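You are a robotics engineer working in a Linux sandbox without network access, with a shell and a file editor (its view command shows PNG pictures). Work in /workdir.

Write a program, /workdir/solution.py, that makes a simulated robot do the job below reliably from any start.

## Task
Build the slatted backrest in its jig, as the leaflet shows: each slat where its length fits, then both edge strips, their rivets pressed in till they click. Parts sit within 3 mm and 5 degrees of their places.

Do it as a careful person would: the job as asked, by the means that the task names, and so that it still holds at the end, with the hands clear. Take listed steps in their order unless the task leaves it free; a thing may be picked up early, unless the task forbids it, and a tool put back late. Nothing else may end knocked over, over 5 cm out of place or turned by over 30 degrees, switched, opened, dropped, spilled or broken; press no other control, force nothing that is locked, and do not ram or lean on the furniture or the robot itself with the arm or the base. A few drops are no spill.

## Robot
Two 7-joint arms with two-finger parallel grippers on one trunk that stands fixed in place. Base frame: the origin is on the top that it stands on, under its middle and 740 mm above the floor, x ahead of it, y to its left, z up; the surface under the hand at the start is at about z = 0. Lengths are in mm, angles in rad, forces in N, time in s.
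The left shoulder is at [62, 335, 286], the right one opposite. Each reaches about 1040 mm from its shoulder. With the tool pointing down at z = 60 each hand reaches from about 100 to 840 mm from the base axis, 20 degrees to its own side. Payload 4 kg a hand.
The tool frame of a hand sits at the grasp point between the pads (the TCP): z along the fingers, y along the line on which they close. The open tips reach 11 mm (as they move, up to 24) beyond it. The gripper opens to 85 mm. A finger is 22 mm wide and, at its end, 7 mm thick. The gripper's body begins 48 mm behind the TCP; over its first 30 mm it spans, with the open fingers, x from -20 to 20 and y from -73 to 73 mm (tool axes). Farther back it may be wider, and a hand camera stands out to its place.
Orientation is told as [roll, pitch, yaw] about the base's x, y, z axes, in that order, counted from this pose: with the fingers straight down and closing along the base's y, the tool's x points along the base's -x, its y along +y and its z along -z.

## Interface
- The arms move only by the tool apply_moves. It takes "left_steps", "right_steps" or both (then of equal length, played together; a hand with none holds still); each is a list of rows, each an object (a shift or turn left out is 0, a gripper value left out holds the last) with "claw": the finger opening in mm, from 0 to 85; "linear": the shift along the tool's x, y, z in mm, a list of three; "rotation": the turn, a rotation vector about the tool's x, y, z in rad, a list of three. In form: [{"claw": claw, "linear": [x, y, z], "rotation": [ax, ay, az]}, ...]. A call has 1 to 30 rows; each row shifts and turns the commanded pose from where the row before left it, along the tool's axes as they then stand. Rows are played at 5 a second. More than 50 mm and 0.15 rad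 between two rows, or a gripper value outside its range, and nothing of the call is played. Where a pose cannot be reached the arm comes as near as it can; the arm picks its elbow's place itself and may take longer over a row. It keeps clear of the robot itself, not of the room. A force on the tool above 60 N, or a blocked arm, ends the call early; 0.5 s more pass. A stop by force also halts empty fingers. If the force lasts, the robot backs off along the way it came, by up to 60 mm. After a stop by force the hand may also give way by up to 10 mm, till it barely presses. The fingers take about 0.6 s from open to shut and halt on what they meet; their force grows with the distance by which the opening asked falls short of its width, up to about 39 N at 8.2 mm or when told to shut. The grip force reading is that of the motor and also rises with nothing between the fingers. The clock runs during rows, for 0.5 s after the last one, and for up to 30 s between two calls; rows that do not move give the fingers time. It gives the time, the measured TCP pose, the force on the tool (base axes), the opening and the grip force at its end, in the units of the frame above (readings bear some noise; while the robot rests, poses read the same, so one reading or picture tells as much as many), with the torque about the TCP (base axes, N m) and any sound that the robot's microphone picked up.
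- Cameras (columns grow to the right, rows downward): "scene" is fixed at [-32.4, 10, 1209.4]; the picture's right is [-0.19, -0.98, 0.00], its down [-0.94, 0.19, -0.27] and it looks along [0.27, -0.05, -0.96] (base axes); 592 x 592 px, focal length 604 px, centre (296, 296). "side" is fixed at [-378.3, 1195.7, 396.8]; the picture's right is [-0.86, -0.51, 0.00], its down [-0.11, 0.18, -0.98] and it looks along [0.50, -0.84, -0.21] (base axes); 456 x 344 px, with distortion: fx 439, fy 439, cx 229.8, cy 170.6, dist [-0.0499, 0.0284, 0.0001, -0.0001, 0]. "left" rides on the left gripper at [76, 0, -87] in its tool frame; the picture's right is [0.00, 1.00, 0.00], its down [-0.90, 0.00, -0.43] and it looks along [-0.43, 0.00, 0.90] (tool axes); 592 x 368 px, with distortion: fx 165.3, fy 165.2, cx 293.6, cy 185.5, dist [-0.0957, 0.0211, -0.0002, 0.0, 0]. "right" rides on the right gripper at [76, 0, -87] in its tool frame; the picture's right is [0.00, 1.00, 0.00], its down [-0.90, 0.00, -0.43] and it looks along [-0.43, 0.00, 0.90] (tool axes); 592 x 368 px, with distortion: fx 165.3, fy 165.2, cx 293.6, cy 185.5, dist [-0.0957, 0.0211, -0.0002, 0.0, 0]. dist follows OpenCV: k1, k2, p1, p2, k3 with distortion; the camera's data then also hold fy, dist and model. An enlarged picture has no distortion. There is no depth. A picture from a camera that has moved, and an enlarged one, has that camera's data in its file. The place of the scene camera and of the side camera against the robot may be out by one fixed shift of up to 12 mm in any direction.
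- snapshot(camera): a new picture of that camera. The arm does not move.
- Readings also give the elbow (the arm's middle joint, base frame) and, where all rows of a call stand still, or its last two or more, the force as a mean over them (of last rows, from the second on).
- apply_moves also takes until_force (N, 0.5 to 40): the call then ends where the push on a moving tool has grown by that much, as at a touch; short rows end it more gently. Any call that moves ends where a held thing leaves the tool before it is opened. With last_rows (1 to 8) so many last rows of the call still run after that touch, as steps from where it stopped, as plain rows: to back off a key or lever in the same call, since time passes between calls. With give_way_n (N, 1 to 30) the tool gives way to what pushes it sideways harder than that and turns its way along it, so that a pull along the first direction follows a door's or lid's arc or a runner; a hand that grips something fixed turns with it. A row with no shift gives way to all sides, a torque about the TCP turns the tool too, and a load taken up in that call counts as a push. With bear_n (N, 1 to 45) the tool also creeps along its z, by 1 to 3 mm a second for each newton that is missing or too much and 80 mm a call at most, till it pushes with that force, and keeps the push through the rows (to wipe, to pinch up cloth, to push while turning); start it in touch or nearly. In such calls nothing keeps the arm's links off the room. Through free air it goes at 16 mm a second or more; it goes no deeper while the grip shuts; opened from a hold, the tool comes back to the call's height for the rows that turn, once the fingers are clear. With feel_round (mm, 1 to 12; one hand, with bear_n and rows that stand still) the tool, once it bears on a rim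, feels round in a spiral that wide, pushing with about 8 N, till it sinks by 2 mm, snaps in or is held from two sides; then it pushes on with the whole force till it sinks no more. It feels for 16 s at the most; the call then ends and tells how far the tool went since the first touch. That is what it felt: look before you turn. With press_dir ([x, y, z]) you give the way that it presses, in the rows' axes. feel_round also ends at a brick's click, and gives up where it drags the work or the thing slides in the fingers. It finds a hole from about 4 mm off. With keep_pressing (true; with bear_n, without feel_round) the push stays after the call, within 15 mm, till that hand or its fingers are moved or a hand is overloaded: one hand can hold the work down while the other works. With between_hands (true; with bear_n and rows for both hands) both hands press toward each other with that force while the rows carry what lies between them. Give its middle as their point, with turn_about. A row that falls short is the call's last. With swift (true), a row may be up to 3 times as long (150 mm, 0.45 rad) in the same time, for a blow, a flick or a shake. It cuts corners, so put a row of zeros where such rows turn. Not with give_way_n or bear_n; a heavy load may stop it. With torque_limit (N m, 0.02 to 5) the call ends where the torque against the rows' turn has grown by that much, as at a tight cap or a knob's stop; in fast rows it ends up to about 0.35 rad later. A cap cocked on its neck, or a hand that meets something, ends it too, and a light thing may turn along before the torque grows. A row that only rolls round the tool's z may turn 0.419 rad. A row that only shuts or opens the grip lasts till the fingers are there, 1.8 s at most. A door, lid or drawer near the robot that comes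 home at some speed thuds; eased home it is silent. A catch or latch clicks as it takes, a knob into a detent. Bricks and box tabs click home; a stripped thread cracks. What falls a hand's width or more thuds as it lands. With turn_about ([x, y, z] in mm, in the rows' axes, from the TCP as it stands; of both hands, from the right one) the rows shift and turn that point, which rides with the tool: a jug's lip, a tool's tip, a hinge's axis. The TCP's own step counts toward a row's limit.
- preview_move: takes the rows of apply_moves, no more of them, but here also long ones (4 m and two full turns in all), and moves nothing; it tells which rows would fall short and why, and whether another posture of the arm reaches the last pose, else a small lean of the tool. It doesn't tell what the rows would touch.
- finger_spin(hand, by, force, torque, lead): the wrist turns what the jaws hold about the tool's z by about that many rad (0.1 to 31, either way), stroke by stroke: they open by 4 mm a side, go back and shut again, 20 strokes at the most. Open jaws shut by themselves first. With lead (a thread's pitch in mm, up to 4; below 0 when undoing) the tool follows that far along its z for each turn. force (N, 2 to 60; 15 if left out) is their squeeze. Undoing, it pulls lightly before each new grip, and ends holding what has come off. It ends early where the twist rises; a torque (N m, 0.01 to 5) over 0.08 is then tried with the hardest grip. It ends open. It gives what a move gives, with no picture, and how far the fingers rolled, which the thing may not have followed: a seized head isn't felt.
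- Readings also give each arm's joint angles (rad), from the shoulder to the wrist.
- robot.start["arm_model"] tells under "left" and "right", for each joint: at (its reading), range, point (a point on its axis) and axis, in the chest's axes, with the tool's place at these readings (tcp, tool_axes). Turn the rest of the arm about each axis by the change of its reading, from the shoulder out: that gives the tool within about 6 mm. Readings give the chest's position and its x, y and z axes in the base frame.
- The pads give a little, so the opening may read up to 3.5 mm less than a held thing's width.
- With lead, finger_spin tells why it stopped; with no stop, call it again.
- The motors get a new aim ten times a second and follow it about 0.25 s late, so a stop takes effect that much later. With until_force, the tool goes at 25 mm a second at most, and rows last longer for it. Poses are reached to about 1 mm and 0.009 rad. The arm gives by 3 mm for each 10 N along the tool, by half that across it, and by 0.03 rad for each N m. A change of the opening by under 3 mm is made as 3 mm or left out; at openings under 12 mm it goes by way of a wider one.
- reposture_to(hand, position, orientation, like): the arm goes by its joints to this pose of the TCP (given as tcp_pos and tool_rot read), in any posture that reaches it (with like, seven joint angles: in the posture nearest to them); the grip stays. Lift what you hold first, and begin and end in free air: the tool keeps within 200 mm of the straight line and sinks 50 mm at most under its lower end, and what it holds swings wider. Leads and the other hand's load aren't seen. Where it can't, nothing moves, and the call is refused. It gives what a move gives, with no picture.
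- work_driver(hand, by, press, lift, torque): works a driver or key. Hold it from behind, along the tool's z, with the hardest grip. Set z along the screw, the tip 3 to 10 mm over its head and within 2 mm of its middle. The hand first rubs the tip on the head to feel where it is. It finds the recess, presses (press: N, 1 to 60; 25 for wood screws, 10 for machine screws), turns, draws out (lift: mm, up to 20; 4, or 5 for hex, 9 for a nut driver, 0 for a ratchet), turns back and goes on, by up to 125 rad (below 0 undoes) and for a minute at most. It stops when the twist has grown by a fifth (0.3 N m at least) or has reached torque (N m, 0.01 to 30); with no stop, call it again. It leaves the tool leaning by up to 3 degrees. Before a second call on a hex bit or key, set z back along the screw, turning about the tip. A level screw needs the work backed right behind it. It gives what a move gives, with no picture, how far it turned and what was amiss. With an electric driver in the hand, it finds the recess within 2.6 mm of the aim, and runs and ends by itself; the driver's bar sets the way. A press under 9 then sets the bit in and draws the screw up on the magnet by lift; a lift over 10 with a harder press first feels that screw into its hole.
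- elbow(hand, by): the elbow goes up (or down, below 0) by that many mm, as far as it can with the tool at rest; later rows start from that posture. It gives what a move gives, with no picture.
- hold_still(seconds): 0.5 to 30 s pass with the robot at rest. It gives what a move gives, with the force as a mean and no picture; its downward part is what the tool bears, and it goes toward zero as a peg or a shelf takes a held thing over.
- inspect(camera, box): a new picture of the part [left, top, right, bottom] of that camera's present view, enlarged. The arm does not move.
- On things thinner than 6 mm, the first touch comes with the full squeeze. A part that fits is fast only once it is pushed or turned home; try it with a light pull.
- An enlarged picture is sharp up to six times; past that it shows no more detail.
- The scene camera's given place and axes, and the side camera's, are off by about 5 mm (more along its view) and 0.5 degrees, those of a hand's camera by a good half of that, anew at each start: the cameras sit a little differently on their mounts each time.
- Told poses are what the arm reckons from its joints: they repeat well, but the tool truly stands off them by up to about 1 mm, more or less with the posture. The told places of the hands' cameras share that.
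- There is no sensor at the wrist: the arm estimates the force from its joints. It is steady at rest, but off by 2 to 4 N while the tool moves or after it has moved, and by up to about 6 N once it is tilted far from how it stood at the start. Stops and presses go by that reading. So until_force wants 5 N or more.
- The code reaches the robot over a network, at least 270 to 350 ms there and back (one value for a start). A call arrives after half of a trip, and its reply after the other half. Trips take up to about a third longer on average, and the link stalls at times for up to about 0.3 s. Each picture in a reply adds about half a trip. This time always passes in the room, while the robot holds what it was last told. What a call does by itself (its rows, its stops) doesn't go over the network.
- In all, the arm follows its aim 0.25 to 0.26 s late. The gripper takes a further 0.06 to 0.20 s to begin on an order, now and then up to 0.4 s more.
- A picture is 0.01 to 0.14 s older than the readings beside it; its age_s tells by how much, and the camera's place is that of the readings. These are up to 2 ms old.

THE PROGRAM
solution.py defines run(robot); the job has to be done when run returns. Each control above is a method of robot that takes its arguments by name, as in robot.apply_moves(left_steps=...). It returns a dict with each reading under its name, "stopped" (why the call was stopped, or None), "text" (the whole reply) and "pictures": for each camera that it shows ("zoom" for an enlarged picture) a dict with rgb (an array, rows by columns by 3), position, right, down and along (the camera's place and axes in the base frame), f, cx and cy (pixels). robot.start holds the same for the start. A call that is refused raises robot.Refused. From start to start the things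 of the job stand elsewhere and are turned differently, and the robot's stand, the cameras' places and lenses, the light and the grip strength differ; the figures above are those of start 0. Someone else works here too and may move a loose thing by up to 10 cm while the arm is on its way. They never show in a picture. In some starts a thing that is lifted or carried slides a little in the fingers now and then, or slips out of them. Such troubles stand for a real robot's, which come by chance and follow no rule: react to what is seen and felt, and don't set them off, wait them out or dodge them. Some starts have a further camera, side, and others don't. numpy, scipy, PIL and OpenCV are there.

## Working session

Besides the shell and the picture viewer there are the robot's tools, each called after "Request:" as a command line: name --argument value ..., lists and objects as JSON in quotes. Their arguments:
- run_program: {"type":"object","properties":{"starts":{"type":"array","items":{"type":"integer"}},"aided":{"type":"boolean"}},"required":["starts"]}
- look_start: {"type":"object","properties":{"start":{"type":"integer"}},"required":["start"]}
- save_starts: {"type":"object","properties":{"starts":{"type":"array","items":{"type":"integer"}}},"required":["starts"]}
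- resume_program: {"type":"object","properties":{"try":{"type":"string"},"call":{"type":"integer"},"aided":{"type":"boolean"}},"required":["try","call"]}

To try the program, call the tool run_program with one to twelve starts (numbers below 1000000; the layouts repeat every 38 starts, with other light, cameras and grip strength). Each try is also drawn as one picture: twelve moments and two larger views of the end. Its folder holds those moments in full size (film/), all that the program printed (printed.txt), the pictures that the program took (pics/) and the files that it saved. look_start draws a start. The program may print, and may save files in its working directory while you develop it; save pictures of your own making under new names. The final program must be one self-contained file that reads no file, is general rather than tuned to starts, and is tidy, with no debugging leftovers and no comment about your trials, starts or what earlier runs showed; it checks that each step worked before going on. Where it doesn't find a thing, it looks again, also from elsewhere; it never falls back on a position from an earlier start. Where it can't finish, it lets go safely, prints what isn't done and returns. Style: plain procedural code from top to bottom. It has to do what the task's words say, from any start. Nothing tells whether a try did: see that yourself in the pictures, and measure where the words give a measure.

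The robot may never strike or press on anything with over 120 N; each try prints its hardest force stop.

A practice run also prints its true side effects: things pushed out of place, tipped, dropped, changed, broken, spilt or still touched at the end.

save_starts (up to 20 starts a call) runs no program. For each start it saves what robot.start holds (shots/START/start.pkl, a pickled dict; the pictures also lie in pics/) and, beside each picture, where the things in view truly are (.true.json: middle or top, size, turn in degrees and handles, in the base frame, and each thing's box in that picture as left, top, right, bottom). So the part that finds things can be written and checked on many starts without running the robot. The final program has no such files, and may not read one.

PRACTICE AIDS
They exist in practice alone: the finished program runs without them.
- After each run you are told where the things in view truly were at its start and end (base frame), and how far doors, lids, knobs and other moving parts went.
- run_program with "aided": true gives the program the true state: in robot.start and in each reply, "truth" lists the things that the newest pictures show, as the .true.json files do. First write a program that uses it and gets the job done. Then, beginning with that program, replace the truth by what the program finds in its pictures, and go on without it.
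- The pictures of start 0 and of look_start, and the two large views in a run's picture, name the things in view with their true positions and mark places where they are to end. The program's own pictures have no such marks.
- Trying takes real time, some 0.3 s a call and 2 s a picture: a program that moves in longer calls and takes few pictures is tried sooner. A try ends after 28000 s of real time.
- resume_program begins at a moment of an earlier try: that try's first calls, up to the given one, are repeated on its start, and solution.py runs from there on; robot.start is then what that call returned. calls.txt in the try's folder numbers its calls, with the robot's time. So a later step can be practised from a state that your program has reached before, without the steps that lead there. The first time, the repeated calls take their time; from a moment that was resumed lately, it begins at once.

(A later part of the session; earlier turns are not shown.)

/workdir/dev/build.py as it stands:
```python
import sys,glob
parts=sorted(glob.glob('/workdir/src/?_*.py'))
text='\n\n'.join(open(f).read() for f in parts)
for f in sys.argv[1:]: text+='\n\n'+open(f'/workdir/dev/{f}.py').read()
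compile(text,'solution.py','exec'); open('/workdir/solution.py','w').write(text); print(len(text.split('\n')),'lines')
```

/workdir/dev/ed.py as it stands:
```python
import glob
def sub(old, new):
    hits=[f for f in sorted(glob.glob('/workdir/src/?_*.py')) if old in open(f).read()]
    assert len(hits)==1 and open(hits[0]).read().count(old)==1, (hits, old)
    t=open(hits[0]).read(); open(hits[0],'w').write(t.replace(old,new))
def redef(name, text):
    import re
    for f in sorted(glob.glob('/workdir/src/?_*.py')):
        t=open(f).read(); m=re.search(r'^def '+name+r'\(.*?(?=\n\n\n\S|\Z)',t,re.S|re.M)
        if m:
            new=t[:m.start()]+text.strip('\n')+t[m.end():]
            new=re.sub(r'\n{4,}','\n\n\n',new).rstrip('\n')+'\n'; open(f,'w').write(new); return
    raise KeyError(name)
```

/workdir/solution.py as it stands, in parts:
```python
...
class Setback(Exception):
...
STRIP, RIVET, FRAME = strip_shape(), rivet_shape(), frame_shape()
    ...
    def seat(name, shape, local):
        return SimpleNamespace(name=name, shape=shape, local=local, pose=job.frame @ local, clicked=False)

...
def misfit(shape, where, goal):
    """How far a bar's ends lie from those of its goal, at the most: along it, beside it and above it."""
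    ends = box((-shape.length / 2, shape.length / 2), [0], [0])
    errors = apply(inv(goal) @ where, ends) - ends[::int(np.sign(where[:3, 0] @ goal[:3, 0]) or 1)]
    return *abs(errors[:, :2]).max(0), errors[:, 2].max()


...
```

Request:
resume_program --try "057_start231" --call 260

```text
start 231: the program ran to its end; ended at 1910 s after 851 calls; force stops 0; side effects: none; picture: runs/060_start231/film.png
truly, at the start (base frame, mm): back slat middle [356.0, 210.0, 14.0], turned 0.0 degrees; back slat middle [323.0, 247.0, 14.0], turned 0.0 degrees; back slat middle [309.0, 299.0, 14.0], turned 7.0 degrees; back slat middle [409.0, 360.0, 14.0], turned -3.0 degrees; back slat middle [369.0, -288.0, 14.0], turned 3.0 degrees; back slat middle [300.0, -340.0, 14.0], turned -175.0 degrees; back slat middle [357.0, -402.0, 14.0], turned 2.0 degrees; edge strip middle [398.0, 439.0, 4.0], turned -97.0 degrees; edge strip middle [490.0, -471.0, 4.0], turned 85.0 degrees; push rivet middle [234.0, -537.0, 8.0], turned 143.0 degrees; push rivet middle [124.0, -170.0, 8.0], turned -136.0 degrees; push rivet middle [154.0, -224.0, 8.0], turned -163.0 degrees; push rivet middle [461.0, -214.0, 8.0], turned -53.0 degrees; leaflet middle [662.0, 16.0, 133.0], turned -91.0 degrees; backrest frame middle [361.0, -15.0, 19.0], turned -90.0 degrees
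truly, at the end (base frame, mm): back slat middle [361.0, -15.0, 30.0], turned -90.0 degrees; back slat middle [276.0, -14.0, 30.0], turned 90.0 degrees; back slat middle [416.0, -14.0, 30.0], turned 90.0 degrees; back slat middle [333.0, -14.0, 30.0], turned -90.0 degrees; back slat middle [444.0, -15.0, 30.0], turned 90.0 degrees; back slat middle [305.0, -14.0, 30.0], turned -90.0 degrees; back slat middle [388.0, -14.0, 30.0], turned 90.0 degrees; edge strip middle [361.0, 111.0, 28.0], turned -100.0 degrees; edge strip middle [360.0, -140.0, 28.0], turned 100.0 degrees; push rivet middle [249.0, 130.0, 28.0], turned -123.0 degrees; push rivet middle [471.0, 92.0, 28.0], turned -51.0 degrees; push rivet middle [250.0, -158.0, 28.0], turned 40.0 degrees; push rivet middle [472.0, -120.0, 28.0], turned -97.0 degrees; arm pad middle [326.0, 520.0, 14.0], turned -90.0 degrees; cross screwdriver middle [500.0, 628.0, 101.0], turned -90.0 degrees; pad plate middle [356.0, 605.0, 6.0], turned -90.0 degrees
The backrest is built.
events strip 2: does not lie in its seat; strip 2: does not lie in its seat; strip 2: does not lie in its seat; rivet 1: the strip's hole is not seen; rivet 2: the rivet does not go into the ; rivet 4: does not lie where it was seen clicks 4 1978 s real 95 cpu
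```

```bash
cd /workdir; grep -v "^   frame\|^ look\|^   reply\|^  plan\|^  part\|^    fit rivet\|^   closed" runs/060_start231/log.txt | awk '!/^    fit strip pics \[[0-9]+, /' | cut -c1-140 | head -170
```

```text
== strip 1 pic 88 call 261 t 445.2
   misfit [ 73.4  376.69 -23.45] [  69.53 -346.05  -23.45  165.59    0.      0.  ]
took strip right cost 0.2/0.2 [ 502.35 -469.06   26.76   -4.43    0.    180.  ] open 24.0+13 width 23.5 40.9 t 461.6
OFFSET [   4.1  -122.27    0.   -170.34    0.      0.  ]
   misfit [ 4.27  1.58 14.55] [ 4.27  1.56 13.72  0.01 -0.39 -0.08]
   misfit [0.47 0.08 6.88] [-0.47 -0.08  6.37  0.    0.24 -0.11]
   touch True [ 377.8 -134.6   53.4] [-0.6 -1.8  2.5]
   misfit [5.35 2.62 3.22] [   5.34    2.14    1.75 -179.78    0.69   -0.08]
   misfit [4.98 2.62 2.8 ] [   4.97    2.12    2.1  -179.77    0.33   -0.32]
== strip 2 pic 98 call 292 t 483.4
   misfit [ 15.87 333.15 -23.45] [ -15.82  329.52  -23.45 -178.31    0.      0.  ]
took strip left cost 1.6/1.6 [437.6  433.15  26.76  -7.65   0.   180.  ] open 24.0+13 width 23.5 40.8 t 504.5
OFFSET [ -4.18 127.23   0.   170.34   0.     0.  ]
   misfit [ 2.46  2.45 13.73] [-2.46  1.62 13.41  0.39  0.15  0.26]
   misfit [0.17 0.46 6.9 ] [-0.17  0.4   6.76  0.02 -0.06  0.  ]
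   touch True [398.4 105.8  55.1] [ 0.8 -0.8 -0.2]
   misfit [4.12 1.43 3.43] [ -4.12   1.37   3.37 179.97  -0.03   0.  ]
   misfit [4.09 1.4  5.49] [ -4.08   1.38   3.94 179.99  -0.72  -0.05]
!!!! strip 2 the part does not lie in its seat pic 108 t 533.5
== strip 2 pic 108 call 328 t 533.5
examined strip [358.33 113.58  28.53 170.26  -0.07   1.3 ] 0.96/0.85 cpu 0.7
   misfit [4.21 1.8  4.94] [ -4.21   1.47   4.78 179.85  -0.07   1.3 ]
took strip right cost 0.2/0.2 [ 346.64  116.2    55.    170.26   -0.07 -178.7 ] open 24.0+13 width 23.5 40.3 t 571.2
OFFSET [ -4.18 127.23   0.    -9.66   0.     0.  ]
   misfit [ 4.11  0.22 13.72] [ 4.11 -0.02 13.5  -0.09 -0.1  -0.1 ]
   misfit [0.14 0.25 6.65] [ 0.14 -0.14  6.3  -0.05 -0.16 -0.1 ]
   touch True [370.8 111.   55. ] [-1.3 -1.2  2.1]
   misfit [4.24 1.78 3.2 ] [-4.24  1.76  3.13 -0.01 -0.03 -0.1 ]
   misfit [4.35 1.96 5.75] [-4.34  1.8   4.28  0.07  0.69 -0.26]
!!!! strip 2 the part does not lie in its seat pic 121 t 601.7
== strip 2 pic 121 call 366 t 601.7
examined strip [358.06 113.88  28.3   -9.67   0.02  -0.19] 0.97/0.88 cpu 1.0
   misfit [4.73 1.96 4.6 ] [-4.73  1.96  4.55  0.    0.02 -0.19]
took strip right cost 0.2/0.2 [ 346.26  115.99   54.77  170.33   -0.02 -179.81] open 24.0+13 width 23.5 40.7 t 644.8
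OFFSET [ -4.18 127.23   0.    -9.66   0.     0.  ]
   misfit [ 5.37  0.91 13.64] [ 5.37 -0.73 13.62  0.08  0.01 -0.04]
   misfit [0.37 0.66 6.21] [ 0.37 -0.44  6.11  0.1   0.05 -0.03]
   touch True [345.3 115.2  54.6] [-0.7 -1.9  1.3]
   misfit [4.72 2.18 3.33] [-4.72  1.99  3.08  0.09 -0.11 -0.04]
   misfit [4.65 2.27 5.26] [-4.64  2.13  3.71  0.07 -0.72 -0.18]
!!!! strip 2 the part does not lie in its seat pic 134 t 662.1
== strip 2 pic 134 call 402 t 662.1
examined strip [357.29 113.11  28.05  -9.3   -0.06  -2.5 ] 0.95/0.86 cpu 0.8
   misfit [4.31 2.07 4.43] [-4.31  1.81  4.3   0.13 -0.06 -2.5 ]
   misfit [ 4.06  2.28 -0.3 ] [ 4.06  2.15 -0.55 -0.06 -0.12  0.16]
reviewed ['strip 2']
== strip 2 pic 139 call 412 t 681.5
examined strip [356.99 113.3   27.84 170.69   0.01   2.04] 0.97/0.85 cpu 0.8
   misfit [4.26 2.05 4.1 ] [  -4.26    1.93    4.09 -179.94    0.01    2.04]
   misfit [4.31 2.72 3.31] [ 4.3   2.1   1.87  0.29 -0.67 -0.33]
reviewed ['strip 2']
== strip 2 pic 146 call 426 t 706.8
examined strip [357.42 113.14  28.08 170.7    0.08   2.56] 0.97/0.89 cpu 1.6
   misfit [4.3 2.1 4.5] [  -4.3     1.8     4.33 -179.86    0.08    2.56]
took strip left cost 0.2/0.6 [369.42 112.37  54.53  -9.3   -0.08 177.44] open 24.0+13 width 23.5 41.2 t 746.8
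OFFSET [ -4.18 127.23   0.    -9.66   0.     0.  ]
   misfit [ 5.32  2.13 16.97] [ 5.31 -1.34 15.05  0.37 -0.89  0.1 ]
   misfit [0.23 0.48 6.38] [-0.23 -0.43  6.25 -0.02 -0.06 -0.22]
   touch True [345.1 114.9  52.9] [ 0.1 -1.5  2.3]
   misfit [4.34 1.26 2.59] [-4.34  1.25  2.46  0.01  0.06 -0.27]
   misfit [4.17 0.89 3.21] [-4.17  0.88  2.72  0.    0.23 -0.06]
   misfit [3.17 1.58 1.27] [-3.17  1.47  0.26 -0.05  0.47 -0.13]
reviewed ['strip 1']
== strip 1 pic 163 call 472 t 783.7
examined strip [ 366.79 -135.45   26.56    9.92   -0.94    1.12] 0.89/0.96 cpu 0.8
   misfit [4.57 2.38 4.82] [ 4.56  1.79  2.81  0.28 -0.94  1.12]
took strip left cost 1.0/1.0 [ 381.78 -133.38   54.64   10.09    7.65 -178.87] open 24.0+13 width 23.5 40.6 t 817.3
OFFSET [   4.1  -122.27    0.      9.66    0.      0.  ]
   misfit [ 4.62  1.69 16.95] [-4.6  -1.26 14.82  0.2   0.99 -0.12]
   misfit [0.28 0.48 7.35] [ 0.28 -0.12  7.23  0.17  0.06 -0.16]
   touch True [ 383.  -133.6   55.3] [ 0.4 -2.1  2. ]
   misfit [5.85 2.11 3.03] [ 5.85  1.82  2.48  0.13 -0.26 -0.14]
   misfit [5.57 2.35 3.03] [ 5.57  1.97  2.21  0.18 -0.38 -0.12]
== rivet 1 pic 178 call 510 t 835.2
examined rivet [ 468.09 -210.38    7.91 -161.94   -3.35    0.24] 0.97/1.00 cpu 1.0
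took rivet right cost 3.2/3.2 [ 461.61 -213.53   26.93   90.03    0.    180.  ] open 24.3+7 width 24.3 41.0 t 860.6
set down right cost 4.3/4.3 [ 495.   -270.     25.51 -120.     -8.59 -180.  ] open 0.0+0 [ 485.77 -272.31    7.38  -11.59   -0.56   -7.89] c
== rivet 1 pic 181 call 528 t 880.5
examined rivet [ 483.73 -278.68    7.93  -14.37   -3.85   -0.13] 0.98/1.00 cpu 1.0
took rivet right cost 1.0/1.0 [ 483.2  -278.54   26.72  -14.37    0.    180.  ] open 14.9+11 width 14.9 41.3 t 900.9
set down right cost 3.6/3.6 [ 555.   -270.     27.2   -30.     20.05  180.  ] open 0.0+0 [ 549.52 -266.55    9.45  -30.11   16.03   -0.13] c
== rivet 1 pic 184 call 545 t 913.5
examined rivet [ 551.99 -265.35    8.31  -37.9    17.55   -0.12] 1.00/1.00 cpu 0.9
took rivet right cost 1.2/1.4 [ 542.75 -258.15   26.73  -37.9   -32.45  180.  ] open 14.9+11 width 14.3 40.8 t 934.0
    fit strip pics [187] [ 364.4  -133.87   23.75    9.71    0.     -0.  ] moved [ 2.06  3.96 -0.    0.02  0.   -0.  ] 0.50/0.60
    fit strip pics [188] [ 364.93 -134.34   23.75    9.74   -0.01    0.  ] moved [ 2.5   3.41 -0.    0.04 -0.01  0.  ] 0.44/0.48
   touch True [ 475.8 -128.6   72. ] [-1.5 -0.9  1.2]
    fit strip pics [189] [ 358.58 -134.94   23.75    9.79   -0.04    0.  ] moved [-3.85  3.89  0.    0.09 -0.04  0.  ] 0.42/0.43
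   touch True [ 481.1 -135.2   72. ] [-2.2 -0.6  2.1]
    fit strip pics [190] [ 364.74 -134.01   23.75    9.84   -0.04   -0.01] moved [ 2.38  3.76  0.    0.14 -0.04 -0.01] 0.44/0.38
!!!! rivet 1 the strip's hole is not seen pic 191 t 960.5
set down right cost 4.4/4.4 [ 465.   -330.     27.43  -90.    -22.92  180.  ] open 0.0+0 [ 465.29 -339.53   12.59  -89.6    27.45    0.08] c
== rivet 1 pic 191 call 580 t 979.8
examined rivet [ 464.22 -338.74    8.31  -88.37   17.69    0.49] 1.00/1.00 cpu 1.0
took rivet left cost 0.7/0.9 [ 463.8  -323.77   24.32  -88.37  -48.31  180.  ] open 14.9+11 width 14.3 40.6 t 1009.0
    fit strip pics [194] [ 365.14 -139.07   23.75    9.52   -0.07   -0.  ] moved [ 1.92 -1.29  0.   -0.17 -0.07 -0.  ] 0.79/0.92
    fit strip pics [195] [ 364.91 -138.9    23.75    9.53   -0.06   -0.02] moved [ 1.72 -1.09  0.   -0.16 -0.06 -0.02] 0.91/0.96
   touch True [ 475.3 -110.1   74.8] [ 0.  -1.5  1.6]
    fit strip pics [196] [ 365.47 -139.53   23.75    9.63   -0.02   -0.01] moved [ 2.16 -1.8   0.   -0.06 -0.02 -0.01] 0.61/0.76
   touch False [ 484.2 -107.3   63. ] [ 0.6 -2.8  2. ]
== rivet 2 pic 198 call 608 t 1039.9
examined rivet [ 151.12 -217.24    7.82  -54.19   -1.39   -0.24] 1.00/1.00 cpu 1.1
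took rivet left cost 2.8/2.8 [ 159.64 -219.75   25.98   35.81   17.19  180.  ] open 24.4+11 width 24.0 40.7 t 1068.1
set down left cost 4.8/4.8 [ 375.    240.     25.92 -150.     -2.86  180.  ] open 0.0+0 [377.12 233.35   8.78 119.43  -1.31  19.88] cpu 1.9 
== rivet 2 pic 201 call 630 t 1090.3
examined rivet [ 127.48 -175.94    7.91  115.12   -3.35    0.32] 0.98/1.00 cpu 1.1
took rivet left cost 1.6/2.1 [ 126.57 -174.     26.75  115.12   17.19  180.  ] open 14.9+11 width 14.9 40.0 t 1112.4
set down left cost 4.4/4.9 [465.   240.    26.87  30.    34.38 180.  ] open 0.0+0 [458.78 236.82   9.64  29.96  13.84   0.42] cpu 3.5 t 1134
== rivet 2 pic 204 call 648 t 1134.1
examined rivet [378.34 234.51   7.91 120.27  -3.24  -0.05] 0.95/1.00 cpu 1.1
took rivet right cost 1.0/1.0 [378.62 234.04  26.7  120.27   0.   180.  ] open 14.9+11 width 14.9 40.6 t 1166.6
set down right cost 4.4/4.4 [315.   210.    27.2  120.    20.05 180.  ] open 0.0+0 [318.15 205.61   8.97 120.12  16.93   0.11] cpu 2.1 t 117
== rivet 2 pic 207 call 669 t 1179.0
examined rivet [317.3  205.26   8.31 119.64  17.34  -0.03] 1.00/1.00 cpu 1.2
took rivet right cost 0.9/1.0 [324.18 193.17  25.24 119.64 -44.66 180.  ] open 14.9+11 width 14.3 40.9 t 1201.4
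    fit strip pics [210] [ 366.83 -137.96   23.75    9.37   -0.05   -0.01] moved [ 3.77 -0.49  0.   -0.32 -0.05 -0.01] 0.95/1.00
    fit strip pics [211] [ 366.83 -138.14   23.75    9.46   -0.04   -0.01] moved [ 3.74 -0.66  0.   -0.24 -0.04 -0.01] 0.96/1.00
   touch True [ 254.9 -145.1   69.4] [-1.  -2.5 -0.7]
    fit strip pics [212] [ 366.78 -138.     23.75    9.41   -0.07    0.  ] moved [ 3.72 -0.52 -0.   -0.28 -0.07  0.  ] 0.94/1.00
   touch True [ 247.8 -148.    61.1] [-0.2 -1.7  0.1]
   touch True [ 244.4 -148.1   61.4] [ 0.5 -2.7 -0.3]
   touch True [ 245.7 -148.8   61.1] [-1.1 -3.9  0.2]
   touch True [ 245.5 -146.6   61.3] [-0.3 -3.4  0.8]
   touch True [ 244.4 -147.    61.2] [-0.8 -1.1  0.9]
   touch True [ 243.5 -148.4   61.3] [-0.8 -2.6  0.4]
   touch True [ 244.1 -150.2   61.3] [ 0.  -1.4  1.1]
   touch True [ 245.9 -150.    61.3] [ 0.4 -2.2  1.3]
   touch True [ 247.6 -148.8   61.8] [-0.8 -1.6  1. ]
   touch True [ 246.5 -147.4   62.3] [-5.2 -3.4 -0.2]
   touch True [ 246.1 -146.4   61.8] [-3.6 -3.8  0.9]
   touch True [ 244.7 -145.    61.3] [-0.1 -3.7  0. ]
   touch True [ 242.8 -145.8   61.5] [-0.9 -4.   0.4]
   touch True [ 242.3 -147.2   61.4] [-0.6 -1.5  0. ]
   touch True [ 241.4 -148.1   61.3] [-0.4 -2.4  0.1]
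   touch True [ 241.9 -150.2   61.4] [-1.1 -2.9  0. ]
   touch True [ 243.4 -151.8   61.7] [-4.1 -0.8  1.6]
   touch True [ 244.5 -152.    61.6] [-4.6 -2.3  1. ]
   touch True [ 245.  -151.5   61.6] [-2.5 -3.4  0.8]
   touch True [ 245.6 -150.3   62.7] [-2.6 -3.7 -0.5]
   touch True [ 244.5 -148.7   62.1] [-5.6 -2.6  0.8]
!!!! rivet 2 the rivet does not go into the frame pic 213 t 1413.7
set down right cost 4.5/4.6 [165.   180.    26.87 180.   -34.38 180.  ] open 0.0+0 [154.27 179.41  23.56 179.78  27.87   0.16] cpu 2.5 t 143
== rivet 2 pic 213 call 858 t 1433.0
examined rivet [ 165.1   183.06    7.92 -172.37   -3.5    -0.01] 0.99/1.00 cpu 1.1
took rivet right cost 1.5/1.5 [169.73 183.68  26.31   7.63  17.19 180.  ] open 14.9+11 width 14.9 40.8 t 1460.8
set down right cost 4.0/4.0 [255.   210.    26.48 -30.    -2.86 180.  ] open 0.0+0 [256.94 208.71   8.72 150.14  16.55   0.11] cpu 2.6 t 147
== rivet 2 pic 216 call 878 t 1474.8
examined rivet [256.47 210.21   8.3  151.1   16.9    0.39] 1.00/1.00 cpu 1.2
took rivet right cost 1.1/1.4 [268.62 203.51  25.61 151.1  -49.1  180.  ] open 14.9+7 width 14.3 41.1 t 1502.0
    fit strip pics [219] [ 358.56 -139.49   23.75    9.9     0.04    0.01] moved [-4.64 -0.6   0.    0.21  0.04  0.01] 0.85/0.93
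    fit strip pics [220] [ 358.69 -139.33   23.75    9.91    0.02    0.03] moved [-4.48 -0.47 -0.    0.22  0.02  0.03] 0.87/0.97
   touch True [ 252.6 -147.    68.9] [ 0.5 -1.6  0.5]
    fit strip pics [221] [ 358.48 -139.35   23.75    9.86    0.03    0.02] moved [-4.69 -0.45  0.    0.17  0.03  0.02] 0.85/0.96
   touch True [ 245.9 -147.3   58.5] [-0.3 -2.1  1.4]
== rivet 3 pic 223 call 905 t 1528.7
examined rivet [456.07 235.23   7.91  30.3   -3.32   0.39] 1.00/1.00 cpu 1.2
took rivet left cost 1.0/1.0 [455.6  234.96  26.7   30.3    0.   180.  ] open 14.9+11 width 14.9 40.6 t 1557.7
set down left cost 3.8/3.9 [465.   330.    27.2   90.    20.05 180.  ] open 0.0+0 [464.92 324.16   9.53  89.82  16.44   0.28] cpu 3.7 t 1573
== rivet 3 pic 226 call 927 t 1573.0
examined rivet [464.71 325.12   8.31  88.32  17.79  -0.16] 1.00/1.00 cpu 1.1
took rivet right cost 0.9/1.1 [ 464.32  311.52   25.84   88.32  -48.21 -180.  ] open 14.9+11 width 14.3 40.5 t 1600.1
    fit strip pics [229] [356.3  113.06  23.75  -9.95   0.02   0.01] moved [-6.7   0.06  0.   -0.32  0.02  0.01] 0.92/0.96
    fit strip pics [230] [356.43 113.32  23.75 -10.09   0.07  -0.  ] moved [-6.62  0.33  0.   -0.46  0.07 -0.  ] 0.92/1.00
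   touch True [466.8  81.6  70.6] [-1.6 -0.2  2. ]
    fit strip pics [231] [356.59 112.58  23.75  -9.82   0.04  -0.  ] moved [-6.34 -0.37 -0.   -0.19  0.04 -0.  ] 0.94/1.00
   touch True [474.7  82.4  62. ] [-2.2 -1.6  2.9]
   touch True [478.8  82.3  62.1] [-1.6 -1.4  2.4]
   touch True [480.6  81.8  62.1] [-2.2 -0.3  1.6]
   touch False [480.   83.   62.2] [-2.3 -6.9  5.6]
   touch False [477.9  83.3  62.3] [-2.6 -5.7  5.7]
```

```bash
cd /workdir; grep -v "^   frame\|^ look\|^   reply\|^  plan\|^  part\|^    fit rivet\|^   closed" runs/060_start231/log.txt | awk '!/^    fit strip pics \[[0-9]+, /' | cut -c1-140 | sed -n '171,230p'; grep -n "frame" runs/060_start231/log.txt | awk 'NR%6==1' | cut -c1-90 | head -12
```

```text
   touch False [477.4  82.3  58.4] [-0.7 -0.6  2.4]
== rivet 4 pic 233 call 987 t 1668.4
!! examine Setback: the part does not lie where it was seen pic 235 t 1674.3
!!!! rivet 4 the part does not lie where it was seen pic 235 t 1674.3
== rivet 4 pic 235 call 991 t 1674.3
examined rivet [ 228.19 -541.      7.98   33.95   -4.88   -0.86] 0.99/1.00 cpu 1.1
took rivet right cost 1.4/1.5 [ 231.16 -539.     26.36   33.95   17.19  180.  ] open 14.9+11 width 14.9 41.4 t 1704.1
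set down right cost 5.1/5.1 [ 525.   -330.     26.87  -30.     34.38  180.  ] open 0.0+0 [ 516.7  -325.46   10.07  -30.1    12.14   -0.76] c
== rivet 4 pic 238 call 1008 t 1721.4
examined rivet [ 513.27 -323.6     7.9   -28.63   -3.1    -0.07] 0.99/1.00 cpu 1.2
took rivet right cost 1.0/1.0 [ 512.79 -323.33   26.7   -28.63    0.    180.  ] open 14.9+11 width 14.9 40.5 t 1739.5
set down right cost 4.0/4.0 [ 435.   -390.     27.2   -90.     20.05  180.  ] open 0.0+0 [ 435.   -384.52    9.24  -89.99   16.78   -0.07] c
== rivet 4 pic 241 call 1025 t 1753.5
examined rivet [ 434.76 -384.47    8.31  -90.44   17.79    2.12] 0.99/1.00 cpu 1.2
took rivet left cost 0.7/0.8 [ 434.87 -369.53   24.34  -90.44  -48.21  180.  ] open 14.9+11 width 14.3 40.9 t 1787.0
    fit strip pics [244] [362.36 112.3   23.75  -9.69  -0.03  -0.02] moved [-0.6   0.32 -0.   -0.06 -0.03 -0.02] 0.94/0.88
    fit strip pics [245] [362.17 112.53  23.75  -9.62  -0.04  -0.02] moved [-0.82  0.52 -0.    0.01 -0.04 -0.02] 0.99/0.96
   touch True [249.6 120.2  71.5] [ 0.1 -0.9  0.5]
    fit strip pics [246] [362.33 112.61  23.75  -9.62  -0.01  -0.  ] moved [-0.68  0.62 -0.    0.01 -0.01 -0.  ] 0.94/0.88
   touch False [242.3 122.6  59. ] [ 0.6 -0.7  1.6]
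== press rivet 1 pic 248 call 1060 t 1814.5
   touch True [ 474.  -119.5   65.5] [ 0.5 -1.8  2.3]
pressed rivet 1 left cost 0.0/0.0 [ 474.02 -119.16   64.55    0.      0.    180.  ] open 0.0+0 t 1836.0
== press rivet 2 pic 248 call 1071 t 1836.0
   touch True [ 252.4 -157.6   65.6] [ 0.7 -1.3  3.5]
pressed rivet 2 left cost 0.0/0.0 [ 252.04 -157.08   64.55    0.      0.    180.  ] open 0.0+0 t 1856.7
== press rivet 3 pic 248 call 1084 t 1856.7
   touch True [474.3  93.3  65.4] [ 0.6 -1.8  2.1]
pressed rivet 3 left cost 0.0/0.0 [473.91  93.04  64.55   0.     0.   180.  ] open 0.0+0 t 1873.8
== press rivet 4 pic 248 call 1094 t 1873.8
   touch True [251.9 130.8  65.3] [-0.9 -1.1  2. ]
pressed rivet 4 right cost 0.0/0.0 [251.89 130.72  64.55   0.     0.   180.  ] open 0.0+0 t 1902.7
12:   frame [360.84 -14.01  23.71   0.39   0.02   0.04] 0.0
61:   frame [362.58 -13.28  23.75  -0.09  -0.     0.  ] 0.0
104:   frame [362.13 -14.09  23.4    0.24  -0.03  -0.04] 0.0
149:   frame [361.77 -14.38  24.07   0.24   0.     0.03] 0.0
203:   frame [361.55 -14.16  23.78  -0.03   0.02   0.04] 0.0
243:   frame [362.7  -13.39  23.79   0.07   0.02   0.02] 0.0
```

View /workdir/runs/060_start231/film.png

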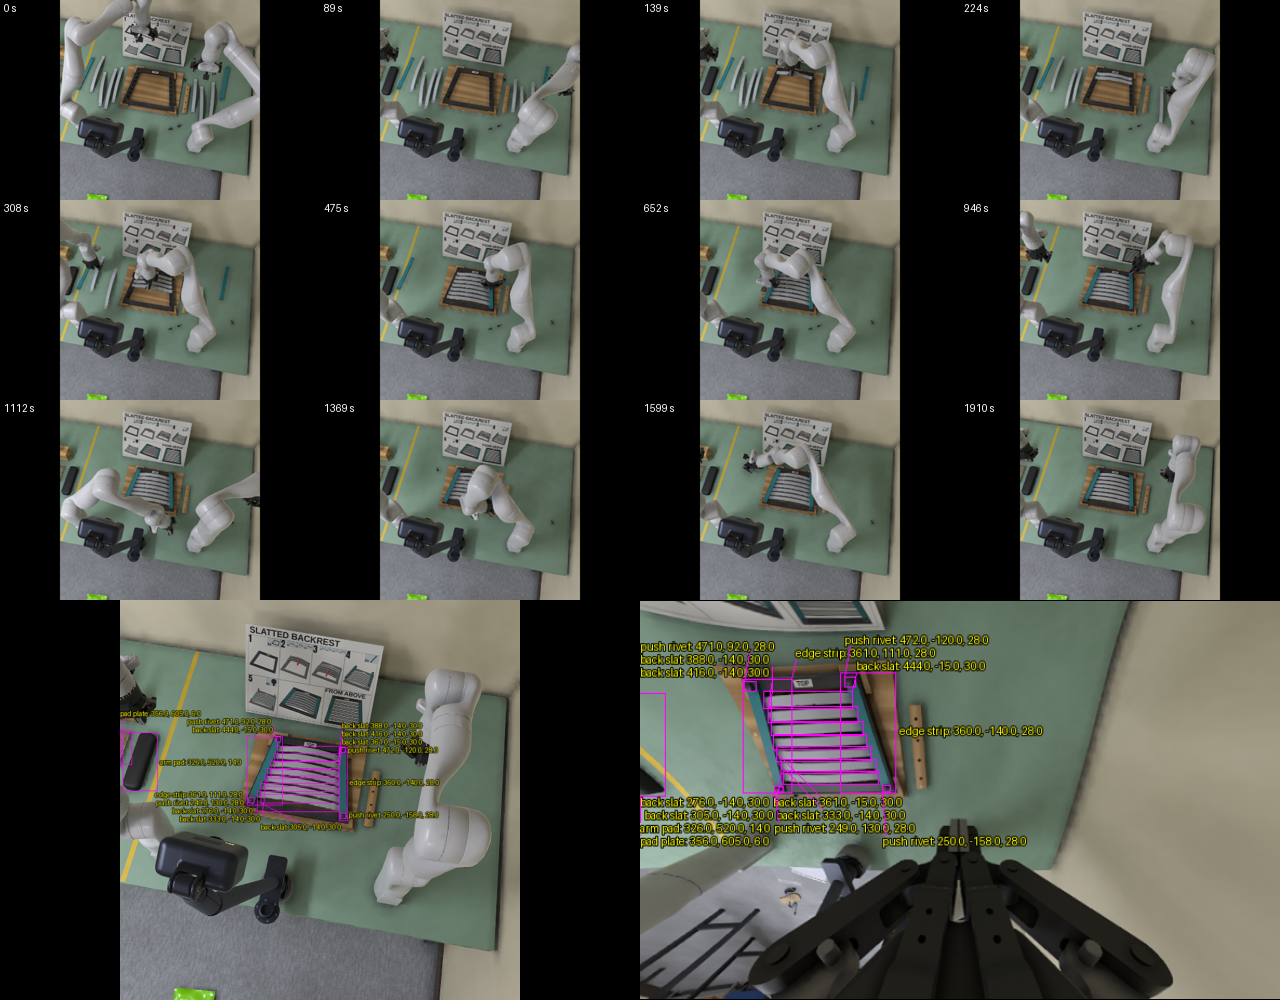

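```bash
cd /workdir; cat > /tmp/e7.py <<'EOF'
exec(open('/workdir/dev/ed.py').read())
redef('is_seated', '''
def is_seated(seat, where):
    """Whether a part with some pose in the frame lies in a seat; a rivet may still stand proud."""
    if seat.shape is RIVET:
        offset = (where - seat.local)[:3, 3]
        return norm(offset[:2]) < 4 and offset[2] < 6 and where[2, 0] < -0.93
    along, aside, above = misfit(seat.shape, where, seat.local)
    # A slat gets that low only in its pockets, and a strip only within the rim, from where its rivets draw it home.
    low = above < 2.8 and max(along, aside) < 7
    in_line = seat.shape is STRIP and above < 4.5 and along < 3 and aside < 1.5
    return where[2, 2] > 0.99 and (low or in_line)
''')
EOF
python /tmp/e7.py; python dev/build.py; python dev/unused.py; awk 'length>120' solution.py; python dev/build.py hooks; cp -r src /tmp/src_061
```

```text
2140 lines
unused global run
121
2268 lines
```

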